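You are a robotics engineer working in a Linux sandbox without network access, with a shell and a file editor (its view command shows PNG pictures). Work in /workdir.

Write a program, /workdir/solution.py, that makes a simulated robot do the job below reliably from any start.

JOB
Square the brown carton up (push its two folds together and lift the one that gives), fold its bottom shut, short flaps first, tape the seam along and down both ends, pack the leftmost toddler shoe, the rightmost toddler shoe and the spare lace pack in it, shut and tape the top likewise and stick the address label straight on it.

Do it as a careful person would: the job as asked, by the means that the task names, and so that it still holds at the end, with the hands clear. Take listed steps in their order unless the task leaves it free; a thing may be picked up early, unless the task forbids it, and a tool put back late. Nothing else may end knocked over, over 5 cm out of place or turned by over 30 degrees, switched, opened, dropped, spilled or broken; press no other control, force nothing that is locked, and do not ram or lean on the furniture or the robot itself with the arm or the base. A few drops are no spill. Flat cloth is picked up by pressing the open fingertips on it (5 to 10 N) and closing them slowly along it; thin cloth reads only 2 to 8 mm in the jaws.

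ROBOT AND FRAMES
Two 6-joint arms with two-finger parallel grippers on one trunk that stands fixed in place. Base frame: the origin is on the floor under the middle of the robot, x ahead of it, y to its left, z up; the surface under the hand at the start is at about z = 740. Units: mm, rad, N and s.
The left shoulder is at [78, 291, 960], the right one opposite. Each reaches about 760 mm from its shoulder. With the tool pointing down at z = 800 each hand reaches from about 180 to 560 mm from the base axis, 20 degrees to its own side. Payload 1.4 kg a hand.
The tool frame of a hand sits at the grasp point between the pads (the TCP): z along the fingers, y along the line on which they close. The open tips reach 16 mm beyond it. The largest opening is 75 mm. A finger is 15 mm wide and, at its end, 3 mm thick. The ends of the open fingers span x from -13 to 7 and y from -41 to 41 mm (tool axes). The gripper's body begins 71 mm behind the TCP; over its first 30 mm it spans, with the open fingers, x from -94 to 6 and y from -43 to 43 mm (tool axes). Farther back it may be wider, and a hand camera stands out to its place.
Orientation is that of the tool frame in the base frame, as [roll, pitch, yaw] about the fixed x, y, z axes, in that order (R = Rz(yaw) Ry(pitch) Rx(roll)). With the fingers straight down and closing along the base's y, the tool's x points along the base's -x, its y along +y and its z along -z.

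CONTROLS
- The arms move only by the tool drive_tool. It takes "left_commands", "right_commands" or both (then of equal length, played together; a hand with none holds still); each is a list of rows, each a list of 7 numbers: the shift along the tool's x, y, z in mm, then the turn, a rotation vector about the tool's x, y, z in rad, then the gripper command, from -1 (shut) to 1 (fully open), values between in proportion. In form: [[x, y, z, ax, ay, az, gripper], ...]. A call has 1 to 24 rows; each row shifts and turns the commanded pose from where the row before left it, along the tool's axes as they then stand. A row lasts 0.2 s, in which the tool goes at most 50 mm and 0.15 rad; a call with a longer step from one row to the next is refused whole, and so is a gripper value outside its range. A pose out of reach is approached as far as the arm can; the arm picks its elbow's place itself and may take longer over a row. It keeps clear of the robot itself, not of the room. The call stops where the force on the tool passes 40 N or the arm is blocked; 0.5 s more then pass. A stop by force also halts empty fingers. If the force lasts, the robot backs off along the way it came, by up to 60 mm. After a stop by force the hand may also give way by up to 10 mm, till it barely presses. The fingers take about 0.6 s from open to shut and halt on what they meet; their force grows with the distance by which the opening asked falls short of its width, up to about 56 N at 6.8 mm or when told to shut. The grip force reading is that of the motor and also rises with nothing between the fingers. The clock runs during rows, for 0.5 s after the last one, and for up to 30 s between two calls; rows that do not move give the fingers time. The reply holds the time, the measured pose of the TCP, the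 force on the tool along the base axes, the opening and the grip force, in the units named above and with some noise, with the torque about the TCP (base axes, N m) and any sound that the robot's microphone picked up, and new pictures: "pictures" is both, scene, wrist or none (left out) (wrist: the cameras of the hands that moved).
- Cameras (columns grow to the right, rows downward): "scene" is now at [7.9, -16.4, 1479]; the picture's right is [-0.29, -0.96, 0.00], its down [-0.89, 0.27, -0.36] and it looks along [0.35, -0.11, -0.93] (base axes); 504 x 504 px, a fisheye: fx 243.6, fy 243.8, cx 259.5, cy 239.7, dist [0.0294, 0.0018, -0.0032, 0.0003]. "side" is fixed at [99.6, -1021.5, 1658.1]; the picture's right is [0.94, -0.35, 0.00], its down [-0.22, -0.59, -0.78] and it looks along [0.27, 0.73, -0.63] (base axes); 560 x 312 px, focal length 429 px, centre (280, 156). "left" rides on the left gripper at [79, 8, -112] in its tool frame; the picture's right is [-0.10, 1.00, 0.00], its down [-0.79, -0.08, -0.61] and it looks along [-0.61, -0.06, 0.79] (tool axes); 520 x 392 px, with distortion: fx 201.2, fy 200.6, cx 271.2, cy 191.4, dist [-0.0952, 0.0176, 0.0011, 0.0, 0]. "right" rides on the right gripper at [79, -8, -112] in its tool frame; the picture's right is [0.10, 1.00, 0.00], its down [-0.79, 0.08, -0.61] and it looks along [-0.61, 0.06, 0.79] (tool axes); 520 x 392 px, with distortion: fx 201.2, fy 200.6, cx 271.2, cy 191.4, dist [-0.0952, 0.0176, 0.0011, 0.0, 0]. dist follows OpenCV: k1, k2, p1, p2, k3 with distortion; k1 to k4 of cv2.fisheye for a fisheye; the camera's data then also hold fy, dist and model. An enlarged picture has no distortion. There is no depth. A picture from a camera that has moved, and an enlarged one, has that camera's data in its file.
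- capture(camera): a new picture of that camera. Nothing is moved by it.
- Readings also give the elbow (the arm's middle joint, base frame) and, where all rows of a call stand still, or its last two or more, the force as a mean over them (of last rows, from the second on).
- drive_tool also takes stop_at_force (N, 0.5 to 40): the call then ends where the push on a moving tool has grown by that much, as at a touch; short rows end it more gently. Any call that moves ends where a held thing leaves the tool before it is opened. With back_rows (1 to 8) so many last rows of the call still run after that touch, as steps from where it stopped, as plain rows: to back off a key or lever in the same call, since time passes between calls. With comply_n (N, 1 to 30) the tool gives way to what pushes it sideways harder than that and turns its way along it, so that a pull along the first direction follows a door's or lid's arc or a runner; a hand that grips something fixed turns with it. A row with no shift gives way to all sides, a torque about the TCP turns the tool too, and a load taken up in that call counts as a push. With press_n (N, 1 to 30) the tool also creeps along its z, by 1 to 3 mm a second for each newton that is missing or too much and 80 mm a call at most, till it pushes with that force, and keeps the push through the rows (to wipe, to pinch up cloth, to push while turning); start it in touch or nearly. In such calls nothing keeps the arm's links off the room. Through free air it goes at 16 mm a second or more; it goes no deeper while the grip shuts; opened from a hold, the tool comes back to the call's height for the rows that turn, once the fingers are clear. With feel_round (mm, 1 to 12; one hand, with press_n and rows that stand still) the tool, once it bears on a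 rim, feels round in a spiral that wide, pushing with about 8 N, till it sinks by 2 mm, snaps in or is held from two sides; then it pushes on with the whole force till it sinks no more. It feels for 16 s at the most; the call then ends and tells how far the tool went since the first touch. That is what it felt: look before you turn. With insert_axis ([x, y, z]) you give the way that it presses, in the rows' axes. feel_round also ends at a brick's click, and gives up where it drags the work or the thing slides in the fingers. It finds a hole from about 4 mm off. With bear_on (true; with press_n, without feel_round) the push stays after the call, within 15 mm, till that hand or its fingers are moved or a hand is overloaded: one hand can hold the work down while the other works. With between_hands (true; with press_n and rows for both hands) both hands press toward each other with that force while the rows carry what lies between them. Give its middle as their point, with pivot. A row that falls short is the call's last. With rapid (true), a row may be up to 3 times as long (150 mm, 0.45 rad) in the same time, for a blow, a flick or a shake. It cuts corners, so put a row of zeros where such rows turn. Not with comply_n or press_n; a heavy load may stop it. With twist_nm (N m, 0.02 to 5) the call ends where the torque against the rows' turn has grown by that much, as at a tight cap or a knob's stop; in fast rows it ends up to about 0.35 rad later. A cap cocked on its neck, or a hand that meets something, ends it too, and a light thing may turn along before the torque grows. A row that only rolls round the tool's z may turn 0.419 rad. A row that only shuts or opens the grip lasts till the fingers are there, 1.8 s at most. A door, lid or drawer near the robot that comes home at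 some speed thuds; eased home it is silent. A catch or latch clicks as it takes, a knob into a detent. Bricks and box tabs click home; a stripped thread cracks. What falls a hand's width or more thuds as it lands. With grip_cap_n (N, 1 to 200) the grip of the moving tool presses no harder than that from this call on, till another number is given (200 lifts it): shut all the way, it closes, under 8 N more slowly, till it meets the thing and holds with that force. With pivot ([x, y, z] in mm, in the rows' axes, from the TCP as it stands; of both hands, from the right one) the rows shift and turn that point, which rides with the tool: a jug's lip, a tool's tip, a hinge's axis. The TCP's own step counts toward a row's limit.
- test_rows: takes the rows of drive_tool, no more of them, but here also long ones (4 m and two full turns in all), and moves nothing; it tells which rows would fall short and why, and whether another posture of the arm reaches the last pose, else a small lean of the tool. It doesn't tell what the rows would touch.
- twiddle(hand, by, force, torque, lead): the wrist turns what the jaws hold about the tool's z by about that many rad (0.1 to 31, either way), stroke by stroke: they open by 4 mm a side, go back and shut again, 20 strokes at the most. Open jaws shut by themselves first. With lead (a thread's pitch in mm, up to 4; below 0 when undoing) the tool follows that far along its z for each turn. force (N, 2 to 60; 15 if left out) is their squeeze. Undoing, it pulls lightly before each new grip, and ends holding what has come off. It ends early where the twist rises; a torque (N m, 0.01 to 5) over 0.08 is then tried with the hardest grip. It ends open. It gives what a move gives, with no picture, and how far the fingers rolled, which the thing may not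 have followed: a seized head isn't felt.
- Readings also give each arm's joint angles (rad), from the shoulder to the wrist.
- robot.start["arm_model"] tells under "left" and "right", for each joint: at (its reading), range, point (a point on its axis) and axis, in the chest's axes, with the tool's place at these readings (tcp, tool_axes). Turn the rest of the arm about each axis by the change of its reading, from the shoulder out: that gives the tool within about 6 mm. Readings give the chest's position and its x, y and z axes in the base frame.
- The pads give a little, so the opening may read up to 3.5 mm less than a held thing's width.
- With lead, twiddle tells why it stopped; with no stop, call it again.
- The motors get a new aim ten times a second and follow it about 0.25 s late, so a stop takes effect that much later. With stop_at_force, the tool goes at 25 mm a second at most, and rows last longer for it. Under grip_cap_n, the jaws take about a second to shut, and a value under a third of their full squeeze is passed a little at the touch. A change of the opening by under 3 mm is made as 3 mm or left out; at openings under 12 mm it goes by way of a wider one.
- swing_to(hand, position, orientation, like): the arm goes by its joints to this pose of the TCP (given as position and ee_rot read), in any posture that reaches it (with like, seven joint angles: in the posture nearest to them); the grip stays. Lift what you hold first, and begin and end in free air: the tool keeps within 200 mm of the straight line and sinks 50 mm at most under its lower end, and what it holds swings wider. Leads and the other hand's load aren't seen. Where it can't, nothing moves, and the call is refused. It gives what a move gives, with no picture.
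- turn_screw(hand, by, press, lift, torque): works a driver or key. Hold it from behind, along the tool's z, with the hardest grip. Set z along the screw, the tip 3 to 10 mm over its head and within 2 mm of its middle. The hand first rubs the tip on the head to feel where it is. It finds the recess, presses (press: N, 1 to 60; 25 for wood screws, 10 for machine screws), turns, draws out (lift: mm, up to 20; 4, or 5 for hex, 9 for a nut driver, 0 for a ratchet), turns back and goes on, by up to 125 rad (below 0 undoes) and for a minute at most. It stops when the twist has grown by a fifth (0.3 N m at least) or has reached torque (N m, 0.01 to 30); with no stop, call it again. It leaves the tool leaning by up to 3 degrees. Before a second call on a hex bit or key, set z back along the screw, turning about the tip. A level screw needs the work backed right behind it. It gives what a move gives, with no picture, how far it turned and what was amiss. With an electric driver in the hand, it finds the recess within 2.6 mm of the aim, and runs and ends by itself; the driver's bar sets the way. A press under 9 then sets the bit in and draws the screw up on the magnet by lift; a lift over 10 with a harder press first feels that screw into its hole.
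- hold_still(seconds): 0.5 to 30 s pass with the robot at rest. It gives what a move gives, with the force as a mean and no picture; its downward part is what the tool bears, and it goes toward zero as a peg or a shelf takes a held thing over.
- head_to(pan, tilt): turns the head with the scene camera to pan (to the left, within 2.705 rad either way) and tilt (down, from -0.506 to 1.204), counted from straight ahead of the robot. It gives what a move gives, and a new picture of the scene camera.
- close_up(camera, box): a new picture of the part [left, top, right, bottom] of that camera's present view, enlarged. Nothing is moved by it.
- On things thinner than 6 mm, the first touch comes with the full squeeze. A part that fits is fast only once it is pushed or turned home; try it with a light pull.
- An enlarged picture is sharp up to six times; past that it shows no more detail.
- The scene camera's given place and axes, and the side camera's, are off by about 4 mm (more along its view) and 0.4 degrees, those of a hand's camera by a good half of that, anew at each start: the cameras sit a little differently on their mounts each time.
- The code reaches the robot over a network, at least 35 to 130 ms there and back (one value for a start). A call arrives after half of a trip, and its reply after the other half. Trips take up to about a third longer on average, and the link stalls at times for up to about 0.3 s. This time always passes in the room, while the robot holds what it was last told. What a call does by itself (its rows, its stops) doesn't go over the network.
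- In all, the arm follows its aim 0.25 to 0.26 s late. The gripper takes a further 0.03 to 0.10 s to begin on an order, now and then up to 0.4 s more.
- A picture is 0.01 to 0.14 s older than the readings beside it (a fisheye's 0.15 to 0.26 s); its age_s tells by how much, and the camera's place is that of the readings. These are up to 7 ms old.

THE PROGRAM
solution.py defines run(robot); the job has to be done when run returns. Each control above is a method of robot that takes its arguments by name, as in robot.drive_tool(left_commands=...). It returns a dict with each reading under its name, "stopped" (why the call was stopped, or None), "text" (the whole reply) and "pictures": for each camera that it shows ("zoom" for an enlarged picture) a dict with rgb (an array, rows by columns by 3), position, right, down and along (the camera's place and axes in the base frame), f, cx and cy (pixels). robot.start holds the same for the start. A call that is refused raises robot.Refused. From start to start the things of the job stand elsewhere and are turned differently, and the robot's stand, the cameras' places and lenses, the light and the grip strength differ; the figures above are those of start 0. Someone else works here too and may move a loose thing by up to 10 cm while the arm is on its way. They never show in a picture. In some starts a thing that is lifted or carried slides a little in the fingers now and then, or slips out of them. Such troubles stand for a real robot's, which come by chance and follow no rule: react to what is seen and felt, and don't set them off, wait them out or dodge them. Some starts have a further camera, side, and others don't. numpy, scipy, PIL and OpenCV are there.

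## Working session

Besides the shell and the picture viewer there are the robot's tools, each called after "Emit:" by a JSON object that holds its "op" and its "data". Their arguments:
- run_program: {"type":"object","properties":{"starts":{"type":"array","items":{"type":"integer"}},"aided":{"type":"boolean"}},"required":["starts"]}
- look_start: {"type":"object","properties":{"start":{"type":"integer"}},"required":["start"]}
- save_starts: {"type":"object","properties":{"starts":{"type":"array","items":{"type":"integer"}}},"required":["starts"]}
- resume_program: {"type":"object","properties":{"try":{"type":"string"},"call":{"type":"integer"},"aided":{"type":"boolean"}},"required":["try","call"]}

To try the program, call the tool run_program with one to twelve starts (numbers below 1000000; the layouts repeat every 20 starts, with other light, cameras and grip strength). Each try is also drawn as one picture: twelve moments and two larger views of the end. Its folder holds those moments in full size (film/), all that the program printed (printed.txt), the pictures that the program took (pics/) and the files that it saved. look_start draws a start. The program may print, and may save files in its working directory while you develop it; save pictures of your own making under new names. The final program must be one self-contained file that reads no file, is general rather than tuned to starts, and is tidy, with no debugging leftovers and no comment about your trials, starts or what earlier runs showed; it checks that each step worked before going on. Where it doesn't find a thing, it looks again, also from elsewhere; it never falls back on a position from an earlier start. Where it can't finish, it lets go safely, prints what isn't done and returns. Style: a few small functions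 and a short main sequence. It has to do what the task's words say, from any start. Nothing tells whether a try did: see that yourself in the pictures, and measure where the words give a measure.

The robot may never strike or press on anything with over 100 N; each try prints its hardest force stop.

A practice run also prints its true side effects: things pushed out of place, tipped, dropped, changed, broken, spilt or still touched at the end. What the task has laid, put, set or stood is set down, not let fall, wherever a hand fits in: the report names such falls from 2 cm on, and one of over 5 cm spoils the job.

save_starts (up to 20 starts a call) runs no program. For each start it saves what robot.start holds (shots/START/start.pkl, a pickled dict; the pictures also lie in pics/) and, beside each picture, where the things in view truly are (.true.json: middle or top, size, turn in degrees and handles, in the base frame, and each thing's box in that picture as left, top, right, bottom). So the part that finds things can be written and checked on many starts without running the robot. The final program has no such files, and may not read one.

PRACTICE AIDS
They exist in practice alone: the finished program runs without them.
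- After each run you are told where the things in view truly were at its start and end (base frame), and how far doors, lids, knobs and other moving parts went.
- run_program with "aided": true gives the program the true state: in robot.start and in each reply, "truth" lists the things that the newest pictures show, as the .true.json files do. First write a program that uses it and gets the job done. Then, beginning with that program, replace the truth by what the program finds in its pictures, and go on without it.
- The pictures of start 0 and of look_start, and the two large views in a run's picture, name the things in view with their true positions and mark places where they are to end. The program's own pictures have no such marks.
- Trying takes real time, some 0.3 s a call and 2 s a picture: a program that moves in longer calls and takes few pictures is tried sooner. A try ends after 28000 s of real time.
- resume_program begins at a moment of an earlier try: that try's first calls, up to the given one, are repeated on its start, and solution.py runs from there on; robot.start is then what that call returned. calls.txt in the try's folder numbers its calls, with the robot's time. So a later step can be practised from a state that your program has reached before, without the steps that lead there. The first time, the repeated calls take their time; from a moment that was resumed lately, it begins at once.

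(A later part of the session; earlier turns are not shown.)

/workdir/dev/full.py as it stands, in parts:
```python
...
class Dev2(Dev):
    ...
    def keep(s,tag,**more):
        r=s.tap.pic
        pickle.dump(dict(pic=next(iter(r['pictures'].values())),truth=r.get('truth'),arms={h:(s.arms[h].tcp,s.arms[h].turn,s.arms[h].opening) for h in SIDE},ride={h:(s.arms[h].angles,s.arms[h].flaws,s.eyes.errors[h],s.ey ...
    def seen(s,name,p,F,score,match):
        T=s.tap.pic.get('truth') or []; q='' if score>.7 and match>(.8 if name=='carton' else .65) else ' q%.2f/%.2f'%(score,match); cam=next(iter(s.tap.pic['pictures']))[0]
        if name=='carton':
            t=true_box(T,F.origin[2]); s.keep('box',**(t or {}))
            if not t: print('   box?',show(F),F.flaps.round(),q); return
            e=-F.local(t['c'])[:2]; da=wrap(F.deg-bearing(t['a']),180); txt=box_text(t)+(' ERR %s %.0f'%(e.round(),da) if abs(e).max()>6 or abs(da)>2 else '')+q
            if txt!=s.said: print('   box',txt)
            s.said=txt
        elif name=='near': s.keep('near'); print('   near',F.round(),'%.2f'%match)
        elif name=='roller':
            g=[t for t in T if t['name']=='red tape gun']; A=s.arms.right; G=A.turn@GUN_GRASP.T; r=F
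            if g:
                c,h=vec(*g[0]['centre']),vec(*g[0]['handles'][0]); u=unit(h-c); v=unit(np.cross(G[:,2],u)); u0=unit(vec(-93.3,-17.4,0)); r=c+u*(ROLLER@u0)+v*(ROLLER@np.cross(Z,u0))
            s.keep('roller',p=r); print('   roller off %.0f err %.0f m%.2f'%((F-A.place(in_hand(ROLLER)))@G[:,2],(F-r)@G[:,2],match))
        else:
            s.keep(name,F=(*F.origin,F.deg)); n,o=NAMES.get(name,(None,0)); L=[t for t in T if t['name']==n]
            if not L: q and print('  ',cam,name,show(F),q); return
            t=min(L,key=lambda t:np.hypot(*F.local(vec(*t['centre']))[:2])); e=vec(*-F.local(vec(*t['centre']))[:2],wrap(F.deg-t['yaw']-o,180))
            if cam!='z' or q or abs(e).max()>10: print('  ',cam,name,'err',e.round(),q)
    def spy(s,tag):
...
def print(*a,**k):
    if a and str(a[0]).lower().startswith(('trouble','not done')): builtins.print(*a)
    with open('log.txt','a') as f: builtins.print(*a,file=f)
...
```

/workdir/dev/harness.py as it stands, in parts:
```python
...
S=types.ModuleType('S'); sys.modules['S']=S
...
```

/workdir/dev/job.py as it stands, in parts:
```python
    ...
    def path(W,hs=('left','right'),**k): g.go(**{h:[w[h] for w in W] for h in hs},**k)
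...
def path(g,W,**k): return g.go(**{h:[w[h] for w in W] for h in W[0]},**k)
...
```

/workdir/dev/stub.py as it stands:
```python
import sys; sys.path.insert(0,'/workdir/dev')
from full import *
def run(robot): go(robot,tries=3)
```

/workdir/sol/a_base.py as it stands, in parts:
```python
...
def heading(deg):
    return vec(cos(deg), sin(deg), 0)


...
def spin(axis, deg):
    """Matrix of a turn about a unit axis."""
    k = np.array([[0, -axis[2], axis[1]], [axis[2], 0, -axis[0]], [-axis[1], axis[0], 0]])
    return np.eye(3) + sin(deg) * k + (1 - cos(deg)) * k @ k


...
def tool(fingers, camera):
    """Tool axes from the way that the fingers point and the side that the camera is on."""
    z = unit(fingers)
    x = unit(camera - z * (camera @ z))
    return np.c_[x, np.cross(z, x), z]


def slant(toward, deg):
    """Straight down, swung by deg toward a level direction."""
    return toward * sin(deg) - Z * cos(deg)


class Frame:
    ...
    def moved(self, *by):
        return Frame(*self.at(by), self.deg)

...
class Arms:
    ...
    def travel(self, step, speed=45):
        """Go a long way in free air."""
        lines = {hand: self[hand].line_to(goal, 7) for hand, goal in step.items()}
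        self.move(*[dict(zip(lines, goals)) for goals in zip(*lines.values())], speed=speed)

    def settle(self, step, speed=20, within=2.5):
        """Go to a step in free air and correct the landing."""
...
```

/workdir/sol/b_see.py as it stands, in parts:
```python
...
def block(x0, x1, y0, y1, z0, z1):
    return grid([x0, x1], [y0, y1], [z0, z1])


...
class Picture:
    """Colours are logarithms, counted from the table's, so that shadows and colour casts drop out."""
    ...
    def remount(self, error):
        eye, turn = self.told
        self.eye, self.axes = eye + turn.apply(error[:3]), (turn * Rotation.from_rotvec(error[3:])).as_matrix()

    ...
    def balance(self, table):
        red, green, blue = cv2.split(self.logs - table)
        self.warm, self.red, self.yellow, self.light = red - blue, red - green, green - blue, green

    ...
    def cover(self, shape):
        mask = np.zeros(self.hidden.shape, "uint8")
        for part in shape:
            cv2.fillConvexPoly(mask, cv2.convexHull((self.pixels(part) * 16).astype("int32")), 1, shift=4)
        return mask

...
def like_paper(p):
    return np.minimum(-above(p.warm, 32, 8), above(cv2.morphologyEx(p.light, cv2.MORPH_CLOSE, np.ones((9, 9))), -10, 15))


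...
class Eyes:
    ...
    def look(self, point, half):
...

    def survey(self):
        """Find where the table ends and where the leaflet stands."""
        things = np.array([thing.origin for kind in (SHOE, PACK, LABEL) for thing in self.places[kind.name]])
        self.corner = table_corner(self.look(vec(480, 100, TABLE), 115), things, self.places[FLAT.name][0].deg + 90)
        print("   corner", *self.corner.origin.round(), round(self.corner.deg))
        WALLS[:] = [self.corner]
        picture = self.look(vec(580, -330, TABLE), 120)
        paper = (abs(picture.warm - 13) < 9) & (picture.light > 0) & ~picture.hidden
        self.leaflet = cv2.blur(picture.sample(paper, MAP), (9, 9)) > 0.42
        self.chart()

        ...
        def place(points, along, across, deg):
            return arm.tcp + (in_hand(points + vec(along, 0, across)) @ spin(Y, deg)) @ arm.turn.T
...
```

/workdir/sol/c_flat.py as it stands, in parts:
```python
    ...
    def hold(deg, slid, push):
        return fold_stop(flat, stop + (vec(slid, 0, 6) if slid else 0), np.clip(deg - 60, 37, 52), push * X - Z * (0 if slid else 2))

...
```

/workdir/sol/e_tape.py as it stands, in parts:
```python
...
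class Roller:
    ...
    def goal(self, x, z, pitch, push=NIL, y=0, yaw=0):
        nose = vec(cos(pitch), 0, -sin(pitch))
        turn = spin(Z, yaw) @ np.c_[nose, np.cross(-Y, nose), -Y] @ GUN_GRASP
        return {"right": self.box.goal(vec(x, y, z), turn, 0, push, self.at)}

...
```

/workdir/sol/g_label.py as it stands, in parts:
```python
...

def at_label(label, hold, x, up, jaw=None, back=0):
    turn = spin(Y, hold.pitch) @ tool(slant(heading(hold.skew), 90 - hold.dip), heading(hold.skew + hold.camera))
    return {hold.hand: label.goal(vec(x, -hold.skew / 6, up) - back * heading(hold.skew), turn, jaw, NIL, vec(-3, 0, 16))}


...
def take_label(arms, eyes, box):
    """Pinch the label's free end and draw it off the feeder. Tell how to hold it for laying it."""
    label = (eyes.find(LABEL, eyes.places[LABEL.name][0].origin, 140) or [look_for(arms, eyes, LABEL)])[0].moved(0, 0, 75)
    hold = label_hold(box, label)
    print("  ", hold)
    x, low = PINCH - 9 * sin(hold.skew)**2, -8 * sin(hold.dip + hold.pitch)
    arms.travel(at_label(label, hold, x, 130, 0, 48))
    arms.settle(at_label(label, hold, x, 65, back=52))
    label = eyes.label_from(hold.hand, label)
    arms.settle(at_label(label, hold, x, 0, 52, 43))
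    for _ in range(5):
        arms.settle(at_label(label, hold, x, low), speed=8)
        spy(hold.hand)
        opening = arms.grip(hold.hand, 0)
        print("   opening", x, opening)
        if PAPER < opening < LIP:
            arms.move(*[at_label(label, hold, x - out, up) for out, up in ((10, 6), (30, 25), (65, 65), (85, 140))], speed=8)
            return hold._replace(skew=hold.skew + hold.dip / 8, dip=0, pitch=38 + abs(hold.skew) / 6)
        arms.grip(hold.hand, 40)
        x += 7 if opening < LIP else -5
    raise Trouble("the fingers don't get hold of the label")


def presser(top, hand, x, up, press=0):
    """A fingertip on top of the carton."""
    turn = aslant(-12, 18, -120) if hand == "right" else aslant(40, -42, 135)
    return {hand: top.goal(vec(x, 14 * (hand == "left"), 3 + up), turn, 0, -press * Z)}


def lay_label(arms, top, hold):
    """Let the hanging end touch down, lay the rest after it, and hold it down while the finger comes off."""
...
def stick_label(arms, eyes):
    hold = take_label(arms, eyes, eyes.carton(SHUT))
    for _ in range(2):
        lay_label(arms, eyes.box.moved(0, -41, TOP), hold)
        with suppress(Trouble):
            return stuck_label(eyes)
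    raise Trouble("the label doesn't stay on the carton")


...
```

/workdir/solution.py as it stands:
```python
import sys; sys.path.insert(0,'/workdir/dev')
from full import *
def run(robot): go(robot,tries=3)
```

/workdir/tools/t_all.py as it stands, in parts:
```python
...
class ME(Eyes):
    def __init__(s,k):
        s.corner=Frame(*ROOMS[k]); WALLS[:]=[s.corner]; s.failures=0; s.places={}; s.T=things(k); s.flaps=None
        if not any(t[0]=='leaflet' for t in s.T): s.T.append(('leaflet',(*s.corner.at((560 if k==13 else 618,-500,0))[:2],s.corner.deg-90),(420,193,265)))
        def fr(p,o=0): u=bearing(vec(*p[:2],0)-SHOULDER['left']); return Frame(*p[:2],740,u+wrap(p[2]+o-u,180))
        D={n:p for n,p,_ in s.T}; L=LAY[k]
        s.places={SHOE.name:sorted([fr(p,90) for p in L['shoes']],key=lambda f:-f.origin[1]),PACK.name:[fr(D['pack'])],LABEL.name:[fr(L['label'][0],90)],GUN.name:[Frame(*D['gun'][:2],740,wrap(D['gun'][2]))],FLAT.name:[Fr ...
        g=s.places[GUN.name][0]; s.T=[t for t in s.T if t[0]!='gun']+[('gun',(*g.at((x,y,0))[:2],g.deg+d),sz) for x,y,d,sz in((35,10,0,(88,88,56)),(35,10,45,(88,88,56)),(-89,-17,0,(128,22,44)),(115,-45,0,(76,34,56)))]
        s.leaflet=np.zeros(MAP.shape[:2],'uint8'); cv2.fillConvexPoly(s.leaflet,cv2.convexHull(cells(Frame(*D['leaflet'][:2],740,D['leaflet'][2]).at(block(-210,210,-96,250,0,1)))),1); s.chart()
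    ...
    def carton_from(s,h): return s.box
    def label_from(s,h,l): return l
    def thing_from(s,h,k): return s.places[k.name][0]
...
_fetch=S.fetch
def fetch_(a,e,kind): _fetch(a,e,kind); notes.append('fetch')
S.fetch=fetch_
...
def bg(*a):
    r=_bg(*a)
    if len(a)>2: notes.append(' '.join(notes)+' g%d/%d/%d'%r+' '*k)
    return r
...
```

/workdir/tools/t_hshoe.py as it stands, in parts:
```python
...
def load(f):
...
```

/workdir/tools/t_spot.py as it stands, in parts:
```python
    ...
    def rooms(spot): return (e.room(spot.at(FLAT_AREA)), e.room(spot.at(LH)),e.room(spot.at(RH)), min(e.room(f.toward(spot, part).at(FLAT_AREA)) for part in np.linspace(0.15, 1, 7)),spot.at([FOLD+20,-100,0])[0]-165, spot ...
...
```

```bash
cd /workdir && sed -i 's/s.T=things(k); s.flaps=None/s.T=things(k); s.flaps=s.box=None/; s/if len(a)>2: notes/if len(a)>3: notes/' tools/t_all.py && python3 - <<'E'
import pickle
R=pickle.load(open('/workdir/looks/rooms.pkl','rb'))
R[9]=(670,217,740,-59); R[16]=(422,346,740,-35)
pickle.dump(R,open('/workdir/looks/rooms.pkl','wb'))
E
(timeout 500 python3 tools/t_all.py 3,4,12,13,14 0 1 2 3 4 5 6 7 8 9 > /tmp/a.txt 2>&1 &  timeout 500 python3 tools/t_all.py 3,4,12,13,14 10 11 12 13 14 15 16 17 18 19 > /tmp/b.txt 2>&1; wait); cat /tmp/a.txt /tmp/b.txt | sed 's/  */ /g'
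```

```text
0/3 (316,-194,740,-90) | 0/12 g0/28/3 | 0/13 g0/28/3 | 0/14 g0/32/4 l-feeder 4@2 lean-l 10@0 | 
1/3 (388,-218,740,-90) lean-l 9@0 | 1/12 g0/28/3 lean-l 8@11 | 1/13 g0/28/3 lean-l 8@11 | 1/14 g0/44/3 | 
2/3 (316,-298,740,-90) r-leaflet -2@10 lean-r 10@27 | 2/12 g0/36/3 | 2/13 g0/36/3 | 2/14 g0/40/3 lean-l 8@11 | 
3/3 (340,-130,740,-90) | 3/12 g0/28/3 lean-l 8@11 | 3/13 g0/28/3 lean-l 8@11 | 3/14 g0/40/3 | 
4/3 (324,-234,740,-90) | 4/12 g0/36/3 lean-l 8@0 | 4/13 g0/28/3 lean-l 9@11 | 4/14 g0/32/3 lean-l 9@11 | 
5/3 (316,-330,740,-90) lean-l 9@12 lean-r 10@27 | 5/12 g0/36/3 | 5/13 g0/28/3 lean-l 15@11 | 5/14 g0/40/3 lean-l 8@11 | 
6/3 (316,-234,740,-90) | 6/12 g0/28/3 lean-l 11@11 | 6/13 g0/28/3 lean-l 11@11 | 6/14 g180/40/3 lean-l 17@0 | 
7/3 (324,-218,740,-90) | 7/12 g0/28/3 lean-l 8@11 | 7/13 g0/28/3 lean-l 8@11 | 7/14 g0/44/4 | 
8/12 g0/44/3 | 8/13 g0/36/3 | 8/14 g0/40/3 | 
9/3 (380,-218,740,-95) | Traceback (most recent call last):
 File "/workdir/tools/t_all.py", line 87, in <module>
 elif i: fn(arms,e,*a)
 ~~^^^^^^^^^^^
 File "/workdir/sol/f_pack.py", line 67, in pack
 if best_grasp(kind, thing, box)[2] > 12 and np.linalg.norm(thing.origin - SHOULDER["left"]) > 550:
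 ~~~~~~~~~~^^^^^^^^^^^^^^^^^^
 File "/workdir/tools/t_all.py", line 53, in bg
 r=_bg(*a)
 File "/workdir/sol/f_pack.py", line 32, in best_grasp
 best = min(grid(GRASPS[kind.name].turns, GRASPS[kind.name].tilts), key=fault)
 File "/workdir/sol/f_pack.py", line 30, in fault
 return max(3, awkward(at_thing(source.turned(turn), kind, tilt), box, TOP + 86),
 ^^^^^^^^^^^^^
AttributeError: 'NoneType' object has no attribute 'turned'
10/3 (316,-66,740,-90) r-gun 2@9 | 10/12 g0/28/3 | 10/13 g0/28/3 | 10/14 g0/40/3 | 
11/3 (324,-290,740,-90) lean-r 10@27 | 11/12 g0/44/3 | 11/13 g0/36/3 | 11/14 g0/40/3 | 
12/3 (396,-170,740,-95) lean-l 14@0 | Traceback (most recent call last):
 File "/workdir/tools/t_all.py", line 87, in <module>
 elif i: fn(arms,e,*a)
 ~~^^^^^^^^^^^
 File "/workdir/sol/f_pack.py", line 67, in pack
 if best_grasp(kind, thing, box)[2] > 12 and np.linalg.norm(thing.origin - SHOULDER["left"]) > 550:
 ~~~~~~~~~~^^^^^^^^^^^^^^^^^^
 File "/workdir/tools/t_all.py", line 53, in bg
 r=_bg(*a)
 File "/workdir/sol/f_pack.py", line 32, in best_grasp
 best = min(grid(GRASPS[kind.name].turns, GRASPS[kind.name].tilts), key=fault)
 File "/workdir/sol/f_pack.py", line 30, in fault
 return max(3, awkward(at_thing(source.turned(turn), kind, tilt), box, TOP + 86),
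 ^^^^^^^^^^^^^
AttributeError: 'NoneType' object has no attribute 'turned'
```

```bash
cd /workdir && sed -i "s/def fetch_(a,e,kind): _fetch(a,e,kind); notes.append('fetch')/def fetch_(a,e,kind): notes.append('fetch'); return _fetch(a,e,kind)/" tools/t_all.py
(timeout 500 python3 tools/t_all.py 3,4,12,13,14 9 12 13 14 > /tmp/a.txt 2>&1 &  timeout 500 python3 tools/t_all.py 3,4,12,13,14 15 16 17 18 19 > /tmp/b.txt 2>&1; wait); cat /tmp/a.txt /tmp/b.txt | sed 's/  */ /g';  (NEAR=1 timeout 500 python3 tools/t_all.py 12,13,14 16 13 14 > /tmp/a.txt 2>&1 & NEAR=1 timeout 500 python3 tools/t_all.py 12,13,14 17 18 19 0 > /tmp/b.txt 2>&1; wait);  cat /tmp/a.txt /tmp/b.txt | sed 's/  */ /g' | tr '|' '\n' | grep "/1[34] " | cut -c1-300
```

```text
9/3 (380,-218,740,-95) | 9/12 fetch g0/44/4 lean-l 10@0 | 9/13 g0/44/5 lean-l 13@0 | 9/14 g0/40/3 lean-l 12@0 | 
12/3 (396,-170,740,-95) lean-l 14@0 | 12/12 fetch fetch g0/44/3 lean-l 23@0 | 12/13 g0/44/3 lean-l 8@0 | 12/14 g0/40/3 lean-l 13@0 | 
13/3 (332,-122,740,-90) l-feeder -6@3 | 13/4 mast -5@0 lean-l 19@0 | 13/12 g0/28/3 | 13/13 g0/28/3 | 13/14 g0/4/8 lean-l 30@11 | 
14/3 (340,-162,740,-90) | 14/4 lean-l 9@0 | 14/12 g0/28/3 | 14/13 g0/28/3 | 14/14 g0/40/3 | 
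15/3 (340,-162,740,-90) | 15/12 g0/28/3 | 15/13 g0/28/3 | 15/14 g0/40/3 | 
16/3 (324,-194,740,-90) r-leaflet 3@3 | 16/12 g0/28/3 | 16/13 g0/28/3 | 16/14 g180/32/8 lean-l 16@0 | 
17/3 (396,-186,740,-90) | 17/12 g0/28/3 lean-l 8@11 | 17/13 g0/28/3 lean-l 8@11 | 17/14 g0/40/3 | 
18/3 (316,-98,740,-90) | 18/4 lean-l 12@0 | 18/12 g0/28/3 | 18/13 g0/28/3 | 18/14 g0/40/3 | 
19/3 (356,-178,740,-100) r-gun 2@16 | 19/12 g0/28/3 | 19/13 g0/28/3 | 19/14 g0/40/3 | 
 16/13 g0/28/3 
 16/14 g180/32/8 lean-l 16@0 
 13/13 g0/28/3 
 13/14 g0/4/8 lean-l 30@11 
 14/13 g0/28/3 
 14/14 g0/40/3 
 17/13 g0/28/3 lean-l 8@11 
 17/14 g0/40/3 
 18/13 g0/28/3 
 18/14 g0/40/3 
 19/13 g0/28/3 
 19/14 g0/40/3 
 0/13 g0/28/3 
 0/14 g0/32/4 l-feeder 4@2 lean-l 10@0 
```

```bash
cd /workdir && for r in 103_start172 103_start176 103_start177 101_start150 101_start166; do echo $r; sed -n '/== 19tape/,$p' runs/$r/log.txt | grep -v "^#" | cut -c1-150; done
```

```text
103_start172
== 19tape: call 663 t1220
   Hold(hand='right', skew=60, camera=-90, dip=36, pitch=10)
   label from [ 0. -2. 17.] 0.6 0.77
   opening -44.75 0.4
    label [(18, -26, 129, 8, 57, [870.0, 972.0])]
    label [(7, -26, 71, 9, 7, [845.0, 881.0])]
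    label [(2, -26, 60, 10, 10, [845.0, 858.0])]
    label [(-1, -25, 54, 10, 1, [845.0, 846.0])]
   box (428,-182,792,-47) th90 ft90 q1.00/0.69
== 20stick_label: call 700 t1296
    label [(-1, -25, 54, 10, 1, [845.0, 846.0])]
== 21press_label: call 717 t1337
    > (428,-182,792,-47) th90 ft90
103_start176
== 19tape: call 585 t1015
   Hold(hand='left', skew=0, camera=90, dip=0, pitch=15)
   label from [4. 2. 8.] -1.1 0.69
   opening -38.0 0.2
    label [(18, -42, 133, 3, 49, [884.0, 967.0])]
    label [(9, -43, 67, 3, 3, [845.0, 873.0])]
    label [(5, -43, 55, 3, 5, [845.0, 849.0])]
    label [(5, -44, 53, 2, 0, [845.0, 846.0])]
   box (425,-91,792,-44) th90 rt93 q1.00/0.68
== 20stick_label: call 619 t1071
   box (425,-91,792,-44) th90 rt93 q1.00/0.67
    label [(5, -44, 53, 2, 0, [845.0, 846.0])]
== 21press_label: call 636 t1112
    > (425,-91,792,-44) th90 rt93
103_start177
== 19tape: call 594 t1101
   Hold(hand='left', skew=0, camera=90, dip=0, pitch=15)
   label from [-7.  5. 10.] -0.2 0.74
   opening -38.0 0.0
   opening -31.0 0.4
    label [(14, -42, 139, 3, 50, [889.0, 972.0])]
    label [(5, -41, 70, 3, 14, [845.0, 880.0])]
    label [(0, -40, 56, 2, 6, [845.0, 851.0])]
    label [(-2, -39, 54, 1, 1, [845.0, 846.0])]
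   box (430,-187,792,-47) th90 ft89 q1.00/0.67
== 20stick_label: call 632 t1164
    label [(-1, -40, 54, 1, 1, [845.0, 846.0])]
   box (430,-186,792,-47) th90 ft89 q1.00/0.67
== 21press_label: call 649 t1206
    > (430,-186,792,-47) th90 ft89
101_start150
== 19tape: call 579 t1053
   box? (447,-145,794,-42) [91. 86. 95. 95.] 
   Hold(hand='left', skew=0, camera=90, dip=0, pitch=15)
   label from [ 7. -0.  7.] -1.0 0.67
   opening -38.0 0.2
    label [(9, -34, 138, 3, 49, [890.0, 971.0])]
    label [(2, -34, 68, 3, 7, [845.0, 874.0])]
    label [(-3, -34, 56, 3, 7, [845.0, 851.0])]
   box? (447,-145,794,-42) [116.  77.  82. 163.] 
== 20stick_label: call 610 t1109
   box? (447,-145,794,-43) [90. 88. 96. 95.]  q1.00/0.67
   box? (446,-147,794,-44) [115.  56.  80. 160.]  q1.00/0.80
== 21press_label: call 627 t1151
101_start166
== 19tape: call 588 t1062
   Hold(hand='left', skew=-30, camera=-90, dip=0, pitch=34)
   label from [-6. -1.  8.] -0.0 0.74
   opening -40.25 0.3
    label [(20, -36, 122, 4, 54, [869.0, 960.0])]
    label [(15, -37, 67, 4, 3, [845.0, 874.0])]
    label [(11, -38, 55, 4, 3, [845.0, 848.0])]
    label [(11, -38, 53, 4, 0, [845.0, 845.0])]
   box (406,-220,792,-52) th90 fb90 ft90 lt90 rt93 q1.00/0.68
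== 20stick_label: call 623 t1114
   box (406,-220,792,-52) th90 fb90 ft90 lt90 rt93 q1.00/0.67
    label [(11, -38, 53, 4, 0, [845.0, 845.0])]
== 21press_label: call 640 t1154
    > (406,-220,792,-52) th90 fb90 ft90 lt90 rt93
```

```bash
cd /workdir && for f in $(grep -l "Hold(" runs/*/log.txt runs/*/printed.txt 2>/dev/null); do echo -n "$(echo $f | cut -d/ -f2) "; grep -h "Hold(" $f | tail -1 | sed 's/[a-z]*=//g; s/ //g' | tr '\n' ' '; grep -h "label from" $f | tail -1 | sed 's/ *label from//'| tr '\n' ' '; grep -h "    label \[" $f | sed -n '1p;$p' | sed 's/ *label //; s/, \[.*//' | tr '\n' ' '; echo; done
```

```text
097_start108 Hold('left',-15,34) [(22, 0, 133, 6, 50 [(53, -309, 223, 73, 88 
098_start126 Hold('left',-30,-90,0,34) 
098_start128 Hold('left',0,90,0,15) 
098_start129 Hold('right',60,-90,36,10) 
098_start132 Hold('right',60,-90,36,10) 
099_start120 Hold('left',0,90,0,15) 
099_start121 Hold('left',15,-90,0,15) 
099_start126 Hold('left',-30,-90,0,34) 
099_start132 Hold('right',60,-90,36,10) 
100_start113 Hold('left',-30,-90,0,15)  [-3. -0.  7.] -0.7 0.75 [(16, -39, 128, 2, 53 [(6, -43, 53, 0, 0 
100_start140 Hold('left',0,90,0,15)  [-4.  1. 11.] -0.5 0.7 [(25, -36, 131, 3, 50 [(11, -36, 53, 2, 0 
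100_start146 Hold('left',-30,-90,0,34)  [-10.   0.  12.] 0.2 0.75 [(73, 213, 23, 49, 0 [(74, 213, 23, 49, 0 
101_start142 Hold('left',-15,90,0,15)  [-9.  6. 13.] -2.0 0.65 [(19, -41, 127, 4, 53 [(8, -43, 53, 4, 0 
101_start150 Hold('left',0,90,0,15)  [ 7. -0.  7.] -1.0 0.67 [(9, -34, 138, 3, 49 [(-3, -34, 56, 3, 7 
101_start166 Hold('left',-30,-90,0,34)  [-6. -1.  8.] -0.0 0.74 [(20, -36, 122, 4, 54 [(11, -38, 53, 4, 0 
103_start172 Hold('right',60,-90,36,10)  [ 0. -2. 17.] 0.6 0.77 [(18, -26, 129, 8, 57 [(-1, -25, 54, 10, 1 
103_start176 Hold('left',0,90,0,15)  [4. 2. 8.] -1.1 0.69 [(18, -42, 133, 3, 49 [(5, -44, 53, 2, 0 
103_start177 Hold('left',0,90,0,15)  [-7.  5. 10.] -0.2 0.74 [(14, -42, 139, 3, 50 [(-1, -40, 54, 1, 1 
096_start23 Hold('left',0,15) [(17, -22, 132, 1, 49 [(5, -24, 53, 1, 0 
098_start126 Hold('left',-30,-90,0,33.0)[(array([7.,85.,21.]),35,46,[821.0,918.0])] 
098_start128 Hold('left',0,90,0,38.0)[(array([18.,0.,73.]),-1,50,[879.0,966.0])] 
098_start129 Hold('right',60,-90,0,48.0)[(array([18.,-8.,75.]),-4,58,[873.0,975.0])] 
098_start132 Hold('right',60,-90,0,48.0)[(array([13.,-22.,72.]),-6,58,[869.0,972.0])] 
099_start120 Hold('left',0,90,0,38.0)[(array([28.,6.,71.]),0,50,[877.0,962.0])] 
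099_start121 Hold('left',15,-90,0,40.5)[(array([25.,4.,75.]),1,52,[880.0,968.0])] 
099_start126 Hold('left',-30,-90,0,43.0)[(array([22.,10.,68.]),2,54,[873.0,962.0])] 
099_start132 Hold('right',60,-90,0,48.0)[(array([16.,5.,73.]),11,58,[869.0,976.0])] 
```

```bash
cd /workdir && ls runs/103_start172/pics | tail -16 | tr '\n' ' '; ls runs/103_start177/pics | tail -16 | tr '\n' ' '; cat tools/dv.py
```

```text
758_zoom.json 758_zoom.png 759_zoom.json 759_zoom.png 760_zoom.json 760_zoom.png 761_zoom.json 761_zoom.png 775_zoom.json 775_zoom.png 776_zoom.json 776_zoom.png 777_zoom.json 777_zoom.png 778_zoom.json 778_zoom.png 689_zoom.json 689_zoom.png 690_zoom.json 690_zoom.png 691_zoom.json 691_zoom.png 692_zoom.json 692_zoom.png 705_zoom.json 705_zoom.png 706_zoom.json 706_zoom.png 707_zoom.json 707_zoom.png 708_zoom.json 708_zoom.png # dv.py cols scale globs...  -> v/a.png of data pickles
import sys,glob,pickle,cv2,numpy as np
def sheet(ims,names,cols,scale,out='/workdir/v/a.png',gamma=.7):
    H=max(i.shape[0] for i in ims); W=max(i.shape[1] for i in ims); h,w=int(H*scale),int(W*scale)
    M=np.zeros((h*-(-len(ims)//cols),w*cols,3),'uint8')
    for n,(im,t) in enumerate(zip(ims,names)):
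        im=cv2.resize((255*(im/255)**gamma).astype('uint8'),(int(im.shape[1]*scale),int(im.shape[0]*scale)),interpolation=cv2.INTER_AREA); cv2.putText(im,str(t),(3,12),0,.4,(255,255,0),1)
        M[n//cols*h:n//cols*h+im.shape[0],n%cols*w:n%cols*w+im.shape[1]]=im
    cv2.imwrite(out,M[...,::-1])
if __name__=='__main__':
    fs=[f for g in sys.argv[3:] for f in sorted(glob.glob('/workdir/runs/'+g))]
    sheet([pickle.load(open(f,'rb'))['pic']['rgb'] for f in fs],[f[14:-4].replace('start','').replace('d_','') for f in fs],int(sys.argv[1]),float(sys.argv[2]))
```

```bash
cd /workdir && ls runs/103_start172/d_6[7-9]* runs/103_start177/d_6[01]* | sed 's/.*start//' | tr '\n' ' '; python3 tools/dv.py 4 0.7 '103_start172/d_68[0-4]*' '103_start177/d_61[2-5]*'
```

```text
172/d_676_right.pkl 172/d_684_right.pkl 172/d_685_spy.pkl 172/d_687_spy.pkl 172/d_693_spy.pkl 172/d_698_spy.pkl 172/d_699_box.pkl 177/d_604_left.pkl 177/d_609_left.pkl 177/d_615_left.pkl 177/d_616_spy.pkl 177/d_618_spy.pkl 
```

View /workdir/v/a.png

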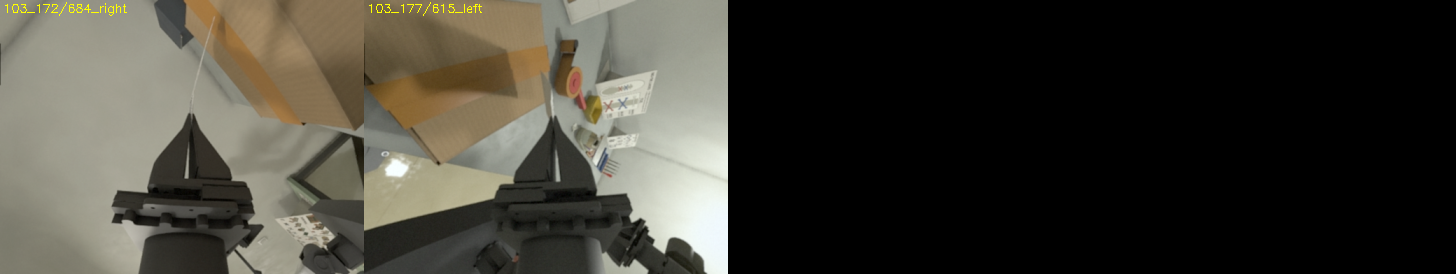

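```bash
cd /workdir && python3 tools/dv.py 3 0.8 '103_start172/d_685*' '103_start172/d_693*' '103_start177/d_616*'
```

```text
(no output)
```

View /workdir/v/a.png

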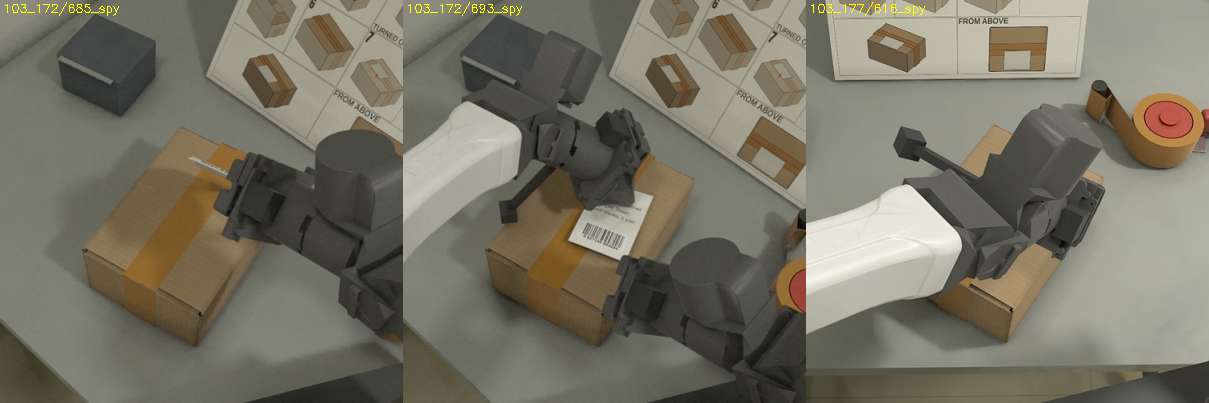

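```bash
cd /workdir && tools/e <<'E'
sub(G,'''def at_label(label, hold, x, up, jaw=None, back=0):
    turn = spin(Y, hold.pitch) @ tool(slant(heading(hold.skew), 90 - hold.dip), heading(hold.skew + hold.camera))
    return {hold.hand: label.goal(vec(x, -hold.skew / 6, up) - back * heading(hold.skew), turn, jaw, NIL, vec(-3, 0, 16))}
''','''def fingers_on_label(hold):
    return tool(slant(heading(hold.skew), 90 - hold.dip), heading(hold.skew + hold.camera))


def at_label(label, hold, x, up, jaw=None, back=0):
    turn = spin(Y, hold.pitch) @ fingers_on_label(hold)
    return {hold.hand: label.goal(vec(x, -hold.skew / 6, up) - back * heading(hold.skew), turn, jaw, NIL, TIP + 3 * Z)}
''')
sub(G,'''            return hold._replace(skew=hold.skew + hold.dip / 8, dip=0, pitch=38 + abs(hold.skew) / 6)
''','''            return hold._replace(dip=0, pitch=12)
''')
sub(G,'''Tell how to hold it for laying it.''','''Tell how to hold it level.''')
sub(G,'''def presser(top''','''def true_up(arms, eyes, hold):
    """Show the label to the head, with the carton behind it. Tell where and how to hold it so that it lands straight."""
    arms.travel(at_label(eyes.box.moved(0, -24, TOP), hold, -80, 130, 0), 20)
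    arms.settle(at_label(eyes.box.moved(0, -24, TOP), hold, -85, 100), speed=10)
    spy("label")
    aside, deg = eyes.label_in(hold)
    return eyes.box.moved(0, -41 - aside + (hold.skew - deg) / 6, TOP), hold._replace(skew=hold.skew - deg, pitch=38 + abs(hold.skew) / 6)


def presser(top''')
sub(G,'''        lay_label(arms, eyes.box.moved(0, -41, TOP), hold)
''','''        lay_label(arms, *true_up(arms, eyes, hold))
''')
sub(B,'''    def survey(self):''','''    def label_in(self, hold):
        """How far to the side of the fingertips the label's middle line is, and how it is turned in them."""
        arm, picture = self.arms[hold.hand], self.look(self.box.origin + TOP * Z, 60)
        top = picture.cover([self.box.at(block(-116, 116, -81, 81, TOP, TOP))])

        def shape(x, y, deg, droop):
            turn = arm.turn @ fingers_on_label(hold).T @ spin(Z, deg) @ spin(Y, droop)
            return [arm.place() + (SHEET + [x, y, 0]) @ turn.T]
        meant = vec(-PINCH, hold.skew / 6, 0, 12)
        fit, match = picture.fit(lambda p: like_paper(p) * top, shape, meant, vec(8, 8, 4, 4), trust=10)
        seen("held", picture, (fit, hold, self.box), 1, match)
        return (fit if match > 0.6 else meant)[1:3]

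    def survey(self):''')
sub('/workdir/dev/full.py','''        elif name=='near':''','''        elif name=='held': s.keep('held',F=F); print('   held',F[0].round(1),'%.2f'%match)
        elif name=='near':''')
E
sed -i 's/    def label_from(s,h,l): return l/    def label_from(s,h,l): return l\n    def label_in(s,h): return h.skew\/6,0/' tools/t_all.py
(timeout 500 python3 tools/t_all.py 20 0 1 2 3 4 5 6 7 8 9 > /tmp/a.txt 2>&1 &  timeout 500 python3 tools/t_all.py 20 10 11 12 13 14 15 16 17 18 19 > /tmp/b.txt 2>&1; wait); cat /tmp/a.txt /tmp/b.txt | sed 's/  */ /g'
```

```text
0/20 (425,-85,794,-44)('left', -15, -90, 0, 34) | 
1/20 (430,-180,794,-48)('left', 15, -90, 0, 15) lean-l 13@5 | 
2/20 (390,-235,794,-55)('left', -15, 90, 0, 15) | 
3/20 (415,-150,794,-48)('left', -15, 90, 0, 15) | 
4/20 (430,-180,794,-48)('left', 0, 90, 0, 15) | 
5/20 (390,-235,794,-55)('left', -15, 90, 0, 15) | 
6/20 (410,-210,794,-51)('left', -30, -90, 0, 34) | 
7/20 (430,-180,794,-48)('left', 0, 90, 0, 15) | 
8/20 (390,-235,794,-55)('left', 0, 90, 0, 15) | 
9/20 (430,-180,794,-48)('right', 60, -90, 36, 10) lean-r 13@5 | 
10/20 (425,-85,794,-44)('left', 0, 90, 0, 15) | 
11/20 (410,-210,794,-51)('left', 0, 90, 0, 15) | 
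12/20 (430,-180,794,-48)('right', 60, -90, 36, 10) lean-r 9@15 | 
13/20 (430,-180,794,-48)('left', 0, 90, 0, 15) | 
14/20 (455,-105,794,-41)('left', -30, 90, 0, 15) | 
15/20 (415,-150,794,-48)('left', -30, 90, 0, 15) | 
16/20 (425,-85,794,-44)('left', 0, -90, 0, 34) | 
17/20 (430,-180,794,-48)('left', 0, 90, 0, 15) | 
18/20 (425,-85,794,-44)('left', 0, 90, 0, 15) | 
19/20 (445,-140,794,-45)('left', 0, 90, 0, 15) | Traceback (most recent call last):
  File "/tmp/e.py", line 44, in <module>
    sub('/workdir/dev/full.py','''        elif name=='near':''','''        elif name=='held': s.keep('held',F=F); print('   held',F[0].round(1),'%.2f'%match)
    ~~~^^^^^^^^^^^^^^^^^^^^^^^^^^^^^^^^^^^^^^^^^^^^^^^^^^^^^^^^^^^^^^^^^^^^^^^^^^^^^^^^^^^^^^^^^^^^^^^^^^^^^^^^^^^^^^^^^^^^^^^^^^^^^^^^^^^^^^^^^^^^^^^^^^^^^^
            elif name=='near':''')
            ^^^^^^^^^^^^^^^^^^^^^^
  File "/workdir/tools/ed.py", line 3, in sub
    f='/workdir/'+f; s=open(f).read(); assert s.count(a)>=1,(f,a); open(f,'w').write(s.replace(a,b))
                       ~~~~^^^
FileNotFoundError: [Errno 2] No such file or directory: '/workdir//workdir/dev/full.py'
```

```bash
cd /workdir && tools/e <<'E'
sub('dev/full.py','''        elif name=='near':''','''        elif name=='held': s.keep('held',F=F); print('   held',F[0].round(1),'%.2f'%match)
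        elif name=='near':''')
E
cat > /tmp/t9.py <<'E'
import sys; sys.path.insert(0,'/workdir/dev')
from harness import *
d=pickle.load(open('/workdir/runs/103_start172/d_687_spy.pkl','rb'))
e=Eyes.__new__(Eyes); f=open(glob.glob('/workdir/runs/103_start172/ck_19*')[0],'rb'); pickle.load(f); n,L,R,E,v=pickle.load(f); e.__dict__.update(E)
R.tcp,R.turn,_=d['arms']['right']; e.arms={'right':R}
p=Picture(d['pic']); p.remount(e.errors['scene']); p.balance(e.table); e.look=lambda *a:p
S.seen=lambda n,p,F,s,m:(print(F[0],m),pickle.dumps(F))
print(e.label_in(Hold('right',64.5,-90,0,12)))
E
python3 /tmp/t9.py; cp dev/stub.py solution.py
```

```text
lint done
[38.8 17.6 -1.5 10.8] 0.08167837155408464
[10.8  0. ]
```

Emit:
{"op": "run_program", "data": {"starts": [181,183,184,185,187,189,191,193,194,195,198,199], "aided": true}}

```text
start 181: the program ran to its end; ended at 1598 s after 869 calls; force stops 0; side effects: none; picture: runs/104_start181/film.png
truly, at the start (base frame, mm): toddler shoe middle [593.0, 121.0, 771.0], turned -120.0 degrees; brown carton inside top [451.0, -115.0, 828.0], turned -148.0 degrees; toddler shoe middle [548.0, 36.0, 771.0], turned -142.0 degrees; spare lace pack middle [519.0, 246.0, 754.0], turned -28.0 degrees; address label middle [738.0, 28.0, 815.0], turned -142.0 degrees; brown carton back bottom flap middle [281.0, -163.0, 752.0], turned to 0.0 degrees (shut 90.0, open 0.0); brown carton right bottom flap middle [253.0, -185.0, 745.0], turned to -0.0 degrees (shut 90.0, open 0.0); brown carton back wall middle [331.0, -243.0, 752.0], turned to 178.0 degrees (shut 90.0, open 0.0); brown carton front bottom flap middle [425.0, -73.0, 742.0], turned to 0.0 degrees (shut 90.0, open 0.0); brown carton left bottom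 flap middle [457.0, -58.0, 749.0], turned to 0.0 degrees (shut 90.0, open 0.0); brown carton left wall middle [505.0, -134.0, 749.0], turned to 2.0 degrees (shut 90.0, open 0.0); brown carton back top flap middle [381.0, -323.0, 752.0], turned to 0.0 degrees (shut 90.0, open 0.0); brown carton front top flap middle [525.0, -233.0, 742.0], turned to 0.0 degrees (shut 90.0, open 0.0); brown carton left top flap middle [552.0, -211.0, 749.0], turned to 0.0 degrees (shut 90.0, open 0.0)
truly, at the end (base frame, mm): brown carton middle [371.0, -242.0, 792.0], turned 133.0 degrees; toddler shoe middle [493.0, -192.0, 779.0], turned -137.0 degrees; brown carton inside top [434.0, -183.0, 748.0], turned 133.0 degrees; toddler shoe middle [440.0, -240.0, 779.0], turned -137.0 degrees; address label middle [411.0, -221.0, 845.0], turned -135.0 degrees; red tape gun middle [320.0, -561.0, 769.0], turned 37.0 degrees; shoe wipe middle [149.0, -724.0, 747.0], its own corners [[143.0, -716.0, 749.0], [143.0, -727.0, 744.0], [155.0, -735.0, 746.0], [156.0, -727.0, 741.0]], 49% lying open; brown carton front top flap middle [402.0, -213.0, 843.0], turned to 89.9 degrees (shut 90.0, open 0.0)
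truly, parts that move: brown carton back bottom flap turns from 90 (shut) to 0 (open) degrees: 0 at the start, -30.5 to 90.3 on the way, 90 at the end; brown carton right bottom flap turns from 90 (shut) to 0 (open) degrees: -0 at the start, -2.2 to 158.9 on the way, 89.7 at the end; brown carton back wall turns from 90 (shut) to 0 (open) degrees: 178 at the start, 45 to 178 on the way, 90.8 at the end; brown carton front bottom flap turns from 90 (shut) to 0 (open) degrees: 0 at the start, 0 to 90.2 on the way, 90 at the end; brown carton left bottom flap turns from 90 (shut) to 0 (open) degrees: 0 at the start, 0 to 157.6 on the way, 89.7 at the end; brown carton left wall turns from 90 (shut) to 0 (open) degrees: 2 at the start, 2 to 135 on the way, 89.2 at the end; brown carton back top flap turns from 90 (shut) to 0 (open) degrees: 0 at the start, -0.9 to 90.3 on the way, 90.2 at the end; brown carton front top flap turns from 90 (shut) to 0 (open) degrees: 0 at the start, -0.3 to 90.1 on the way, 89.9 at the end
Trouble: the tape doesn't cover the seam
Trouble: the tape doesn't cover the seam

start 183: the program ran to its end; ended at 1218 s after 681 calls; force stops 0; side effects: none; picture: runs/104_start183/film.png
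truly, at the start (base frame, mm): toddler shoe middle [570.0, 231.0, 771.0], turned -128.0 degrees; brown carton inside top [362.0, -34.0, 828.0], turned -102.0 degrees; toddler shoe middle [501.0, 129.0, 771.0], turned -113.0 degrees; spare lace pack middle [434.0, 261.0, 754.0], turned -31.0 degrees; address label middle [673.0, 30.0, 815.0], turned -102.0 degrees; brown carton front bottom flap middle [313.0, -24.0, 742.0], turned to 0.0 degrees (shut 90.0, open 0.0); brown carton left bottom flap middle [325.0, 10.0, 749.0], turned to 0.0 degrees (shut 90.0, open 0.0); brown carton back bottom flap middle [278.0, -190.0, 752.0], turned to 0.0 degrees (shut 90.0, open 0.0); brown carton left wall middle [413.0, -9.0, 749.0], turned to 2.0 degrees (shut 90.0, open 0.0); brown carton back wall middle [370.0, -210.0, 752.0], turned to 178.0 degrees (shut 90.0, open 0.0); brown carton left top flap middle [500.0, -28.0, 749.0], turned to 0.0 degrees (shut 90.0, open 0.0); brown carton front top flap middle [497.0, -63.0, 742.0], turned to 0.0 degrees (shut 90.0, open 0.0); brown carton back top flap middle [461.0, -229.0, 752.0], turned to 0.0 degrees (shut 90.0, open 0.0)
truly, at the end (base frame, mm): brown carton middle [348.0, -212.0, 792.0], turned 132.0 degrees; toddler shoe middle [469.0, -166.0, 779.0], turned -139.0 degrees; brown carton inside top [413.0, -154.0, 748.0], turned 132.0 degrees; toddler shoe middle [420.0, -210.0, 779.0], turned -139.0 degrees; spare lace pack middle [468.0, -207.0, 792.0], turned -46.0 degrees; address label middle [383.0, -182.0, 845.0], turned -137.0 degrees; red tape gun middle [241.0, -483.0, 769.0], turned 48.0 degrees; shoe wipe middle [165.0, -674.0, 747.0], its own corners [[159.0, -665.0, 749.0], [160.0, -677.0,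 744.0], [172.0, -684.0, 746.0], [173.0, -676.0, 741.0]], 49% lying open; yellow tub middle [263.0, -806.0, 767.0], turned -32.0 degrees; brown carton front top flap middle [380.0, -183.0, 843.0], turned to 90.1 degrees (shut 90.0, open 0.0); unlaced sneaker middle [68.0, -845.0, 800.0], turned 148.0 degrees
truly, parts that move: brown carton front bottom flap turns from 90 (shut) to 0 (open) degrees: 0 at the start, -1.2 to 90.4 on the way, 90 at the end; brown carton left bottom flap turns from 90 (shut) to 0 (open) degrees: 0 at the start, 0 to 163 on the way, 89.7 at the end; brown carton back bottom flap turns from 90 (shut) to 0 (open) degrees: 0 at the start, -28.9 to 90.3 on the way, 90 at the end; brown carton left wall turns from 90 (shut) to 0 (open) degrees: 2 at the start, 2 to 135 on the way, 89.2 at the end; brown carton back wall turns from 90 (shut) to 0 (open) degrees: 178 at the start, 45 to 178 on the way, 90.8 at the end; brown carton left top flap turns from 90 (shut) to 0 (open) degrees: 0 at the start, -0.7 to 95.8 on the way, 89.9 at the end; brown carton front top flap turns from 90 (shut) to 0 (open) degrees: 0 at the start, 0 to 90.3 on the way, 90.1 at the end; brown carton back top flap turns from 90 (shut) to 0 (open) degrees: 0 at the start, -0.6 to 90.3 on the way, 90.2 at the end
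Trouble: the carton doesn't open
Trouble: the shoe isn't where it was

start 184: the program ran to its end; ended at 801 s after 439 calls; force stops 0; side effects: none; picture: runs/104_start184/film.png
truly, at the start (base frame, mm): toddler shoe middle [625.0, 13.0, 771.0], turned -142.0 degrees; brown carton inside top [355.0, -106.0, 828.0], turned -145.0 degrees; toddler shoe middle [551.0, -38.0, 771.0], turned -148.0 degrees; spare lace pack middle [563.0, 138.0, 754.0], turned -80.0 degrees; address label middle [675.0, -147.0, 815.0], turned -145.0 degrees; brown carton back top flap middle [294.0, -317.0, 752.0], turned to 0.0 degrees (shut 90.0, open 0.0); brown carton back wall middle [241.0, -239.0, 752.0], turned to 178.0 degrees (shut 90.0, open 0.0); brown carton front top flap middle [434.0, -220.0, 742.0], turned to 0.0 degrees (shut 90.0, open 0.0); brown carton left top flap middle [460.0, -197.0, 749.0], turned to 0.0 degrees (shut 90.0, open 0.0); brown carton left wall middle [409.0, -123.0, 749.0], turned to 2.0 degrees (shut 90.0, open 0.0); brown carton left bottom flap middle [359.0, -49.0, 749.0], turned to 0.0 degrees (shut 90.0, open 0.0); brown carton back bottom flap middle [187.0, -162.0, 752.0], turned to 0.0 degrees (shut 90.0, open 0.0); brown carton front bottom flap middle [327.0, -66.0, 742.0], turned to 0.0 degrees (shut 90.0, open 0.0); carton leaflet middle [553.0, -544.0, 873.0], turned -145.0 degrees; label feeder middle [689.0, -168.0, 777.0], turned -145.0 degrees; red tape gun middle [107.0, -543.0, 769.0], turned 35.0 degrees
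truly, at the end (base frame, mm): brown carton middle [303.0, -205.0, 793.0], turned 129.0 degrees; toddler shoe middle [625.0, 13.0, 771.0], turned -142.0 degrees; brown carton inside top [370.0, -150.0, 748.0], turned 129.0 degrees; toddler shoe middle [551.0, -38.0, 771.0], turned -148.0 degrees; spare lace pack middle [563.0, 138.0, 754.0], turned -80.0 degrees; address label middle [675.0, -147.0, 815.0], turned -145.0 degrees; red tape gun middle [110.0, -543.0, 769.0], turned 35.0 degrees; brown carton front top flap middle [304.0, -204.0, 887.0], turned to 0.9 degrees (shut 90.0, open 0.0); brown carton right top flap middle [292.0, -54.0, 883.0], turned to 1.1 degrees (shut 90.0, open 0.0); brown carton left top flap middle [446.0, -241.0, 883.0], turned to 0.3 degrees (shut 90.0, open 0.0); shoe wipe middle [-105.0, -617.0, 747.0], its own corners [[-107.0, -607.0, 749.0], [-111.0, -618.0, 744.0], [-103.0, -629.0, 746.0], [-99.0, -622.0, 741.0]], 49% lying open; brown carton right wall middle [291.0, -53.0, 793.0], turned to 87.9 degrees (shut 90.0, open 0.0); carton leaflet middle [553.0, -544.0, 873.0], turned -145.0 degrees
truly, parts that move: brown carton back top flap turns from 90 (shut) to 0 (open) degrees: 0 at the start, -0.2 to 2.2 on the way, 1.3 at the end; brown carton back wall turns from 90 (shut) to 0 (open) degrees: 178 at the start, 45 to 178 on the way, 92.1 at the end; brown carton front top flap turns from 90 (shut) to 0 (open) degrees: 0 at the start, -0.2 to 2 on the way, 0.9 at the end; brown carton left top flap turns from 90 (shut) to 0 (open) degrees: 0 at the start, -2.1 to 1.6 on the way, 0.3 at the end; brown carton left wall turns from 90 (shut) to 0 (open) degrees: 2 at the start, 2 to 135 on the way, 87.9 at the end; brown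 carton left bottom flap turns from 90 (shut) to 0 (open) degrees: 0 at the start, 0 to 159.8 on the way, 90 at the end; brown carton back bottom flap turns from 90 (shut) to 0 (open) degrees: 0 at the start, -29.1 to 90.3 on the way, 90.2 at the end; brown carton front bottom flap turns from 90 (shut) to 0 (open) degrees: 0 at the start, 0 to 89.8 on the way, 89.7 at the end
Trouble: stopped in row 15 (left hand): the arm was blocked (hand on something outside); the commanded pose is now the measured one
Trouble: the right hand missed the flap
Trouble: the right hand missed the flap
Trouble: the right hand missed the flap
Trouble: the right hand missed the flap
Trouble: the right hand missed the flap
TROUBLE gave up

start 185: the program ran to its end; ended at 1289 s after 721 calls; force stops 0; side effects: none; picture: runs/104_start185/film.png
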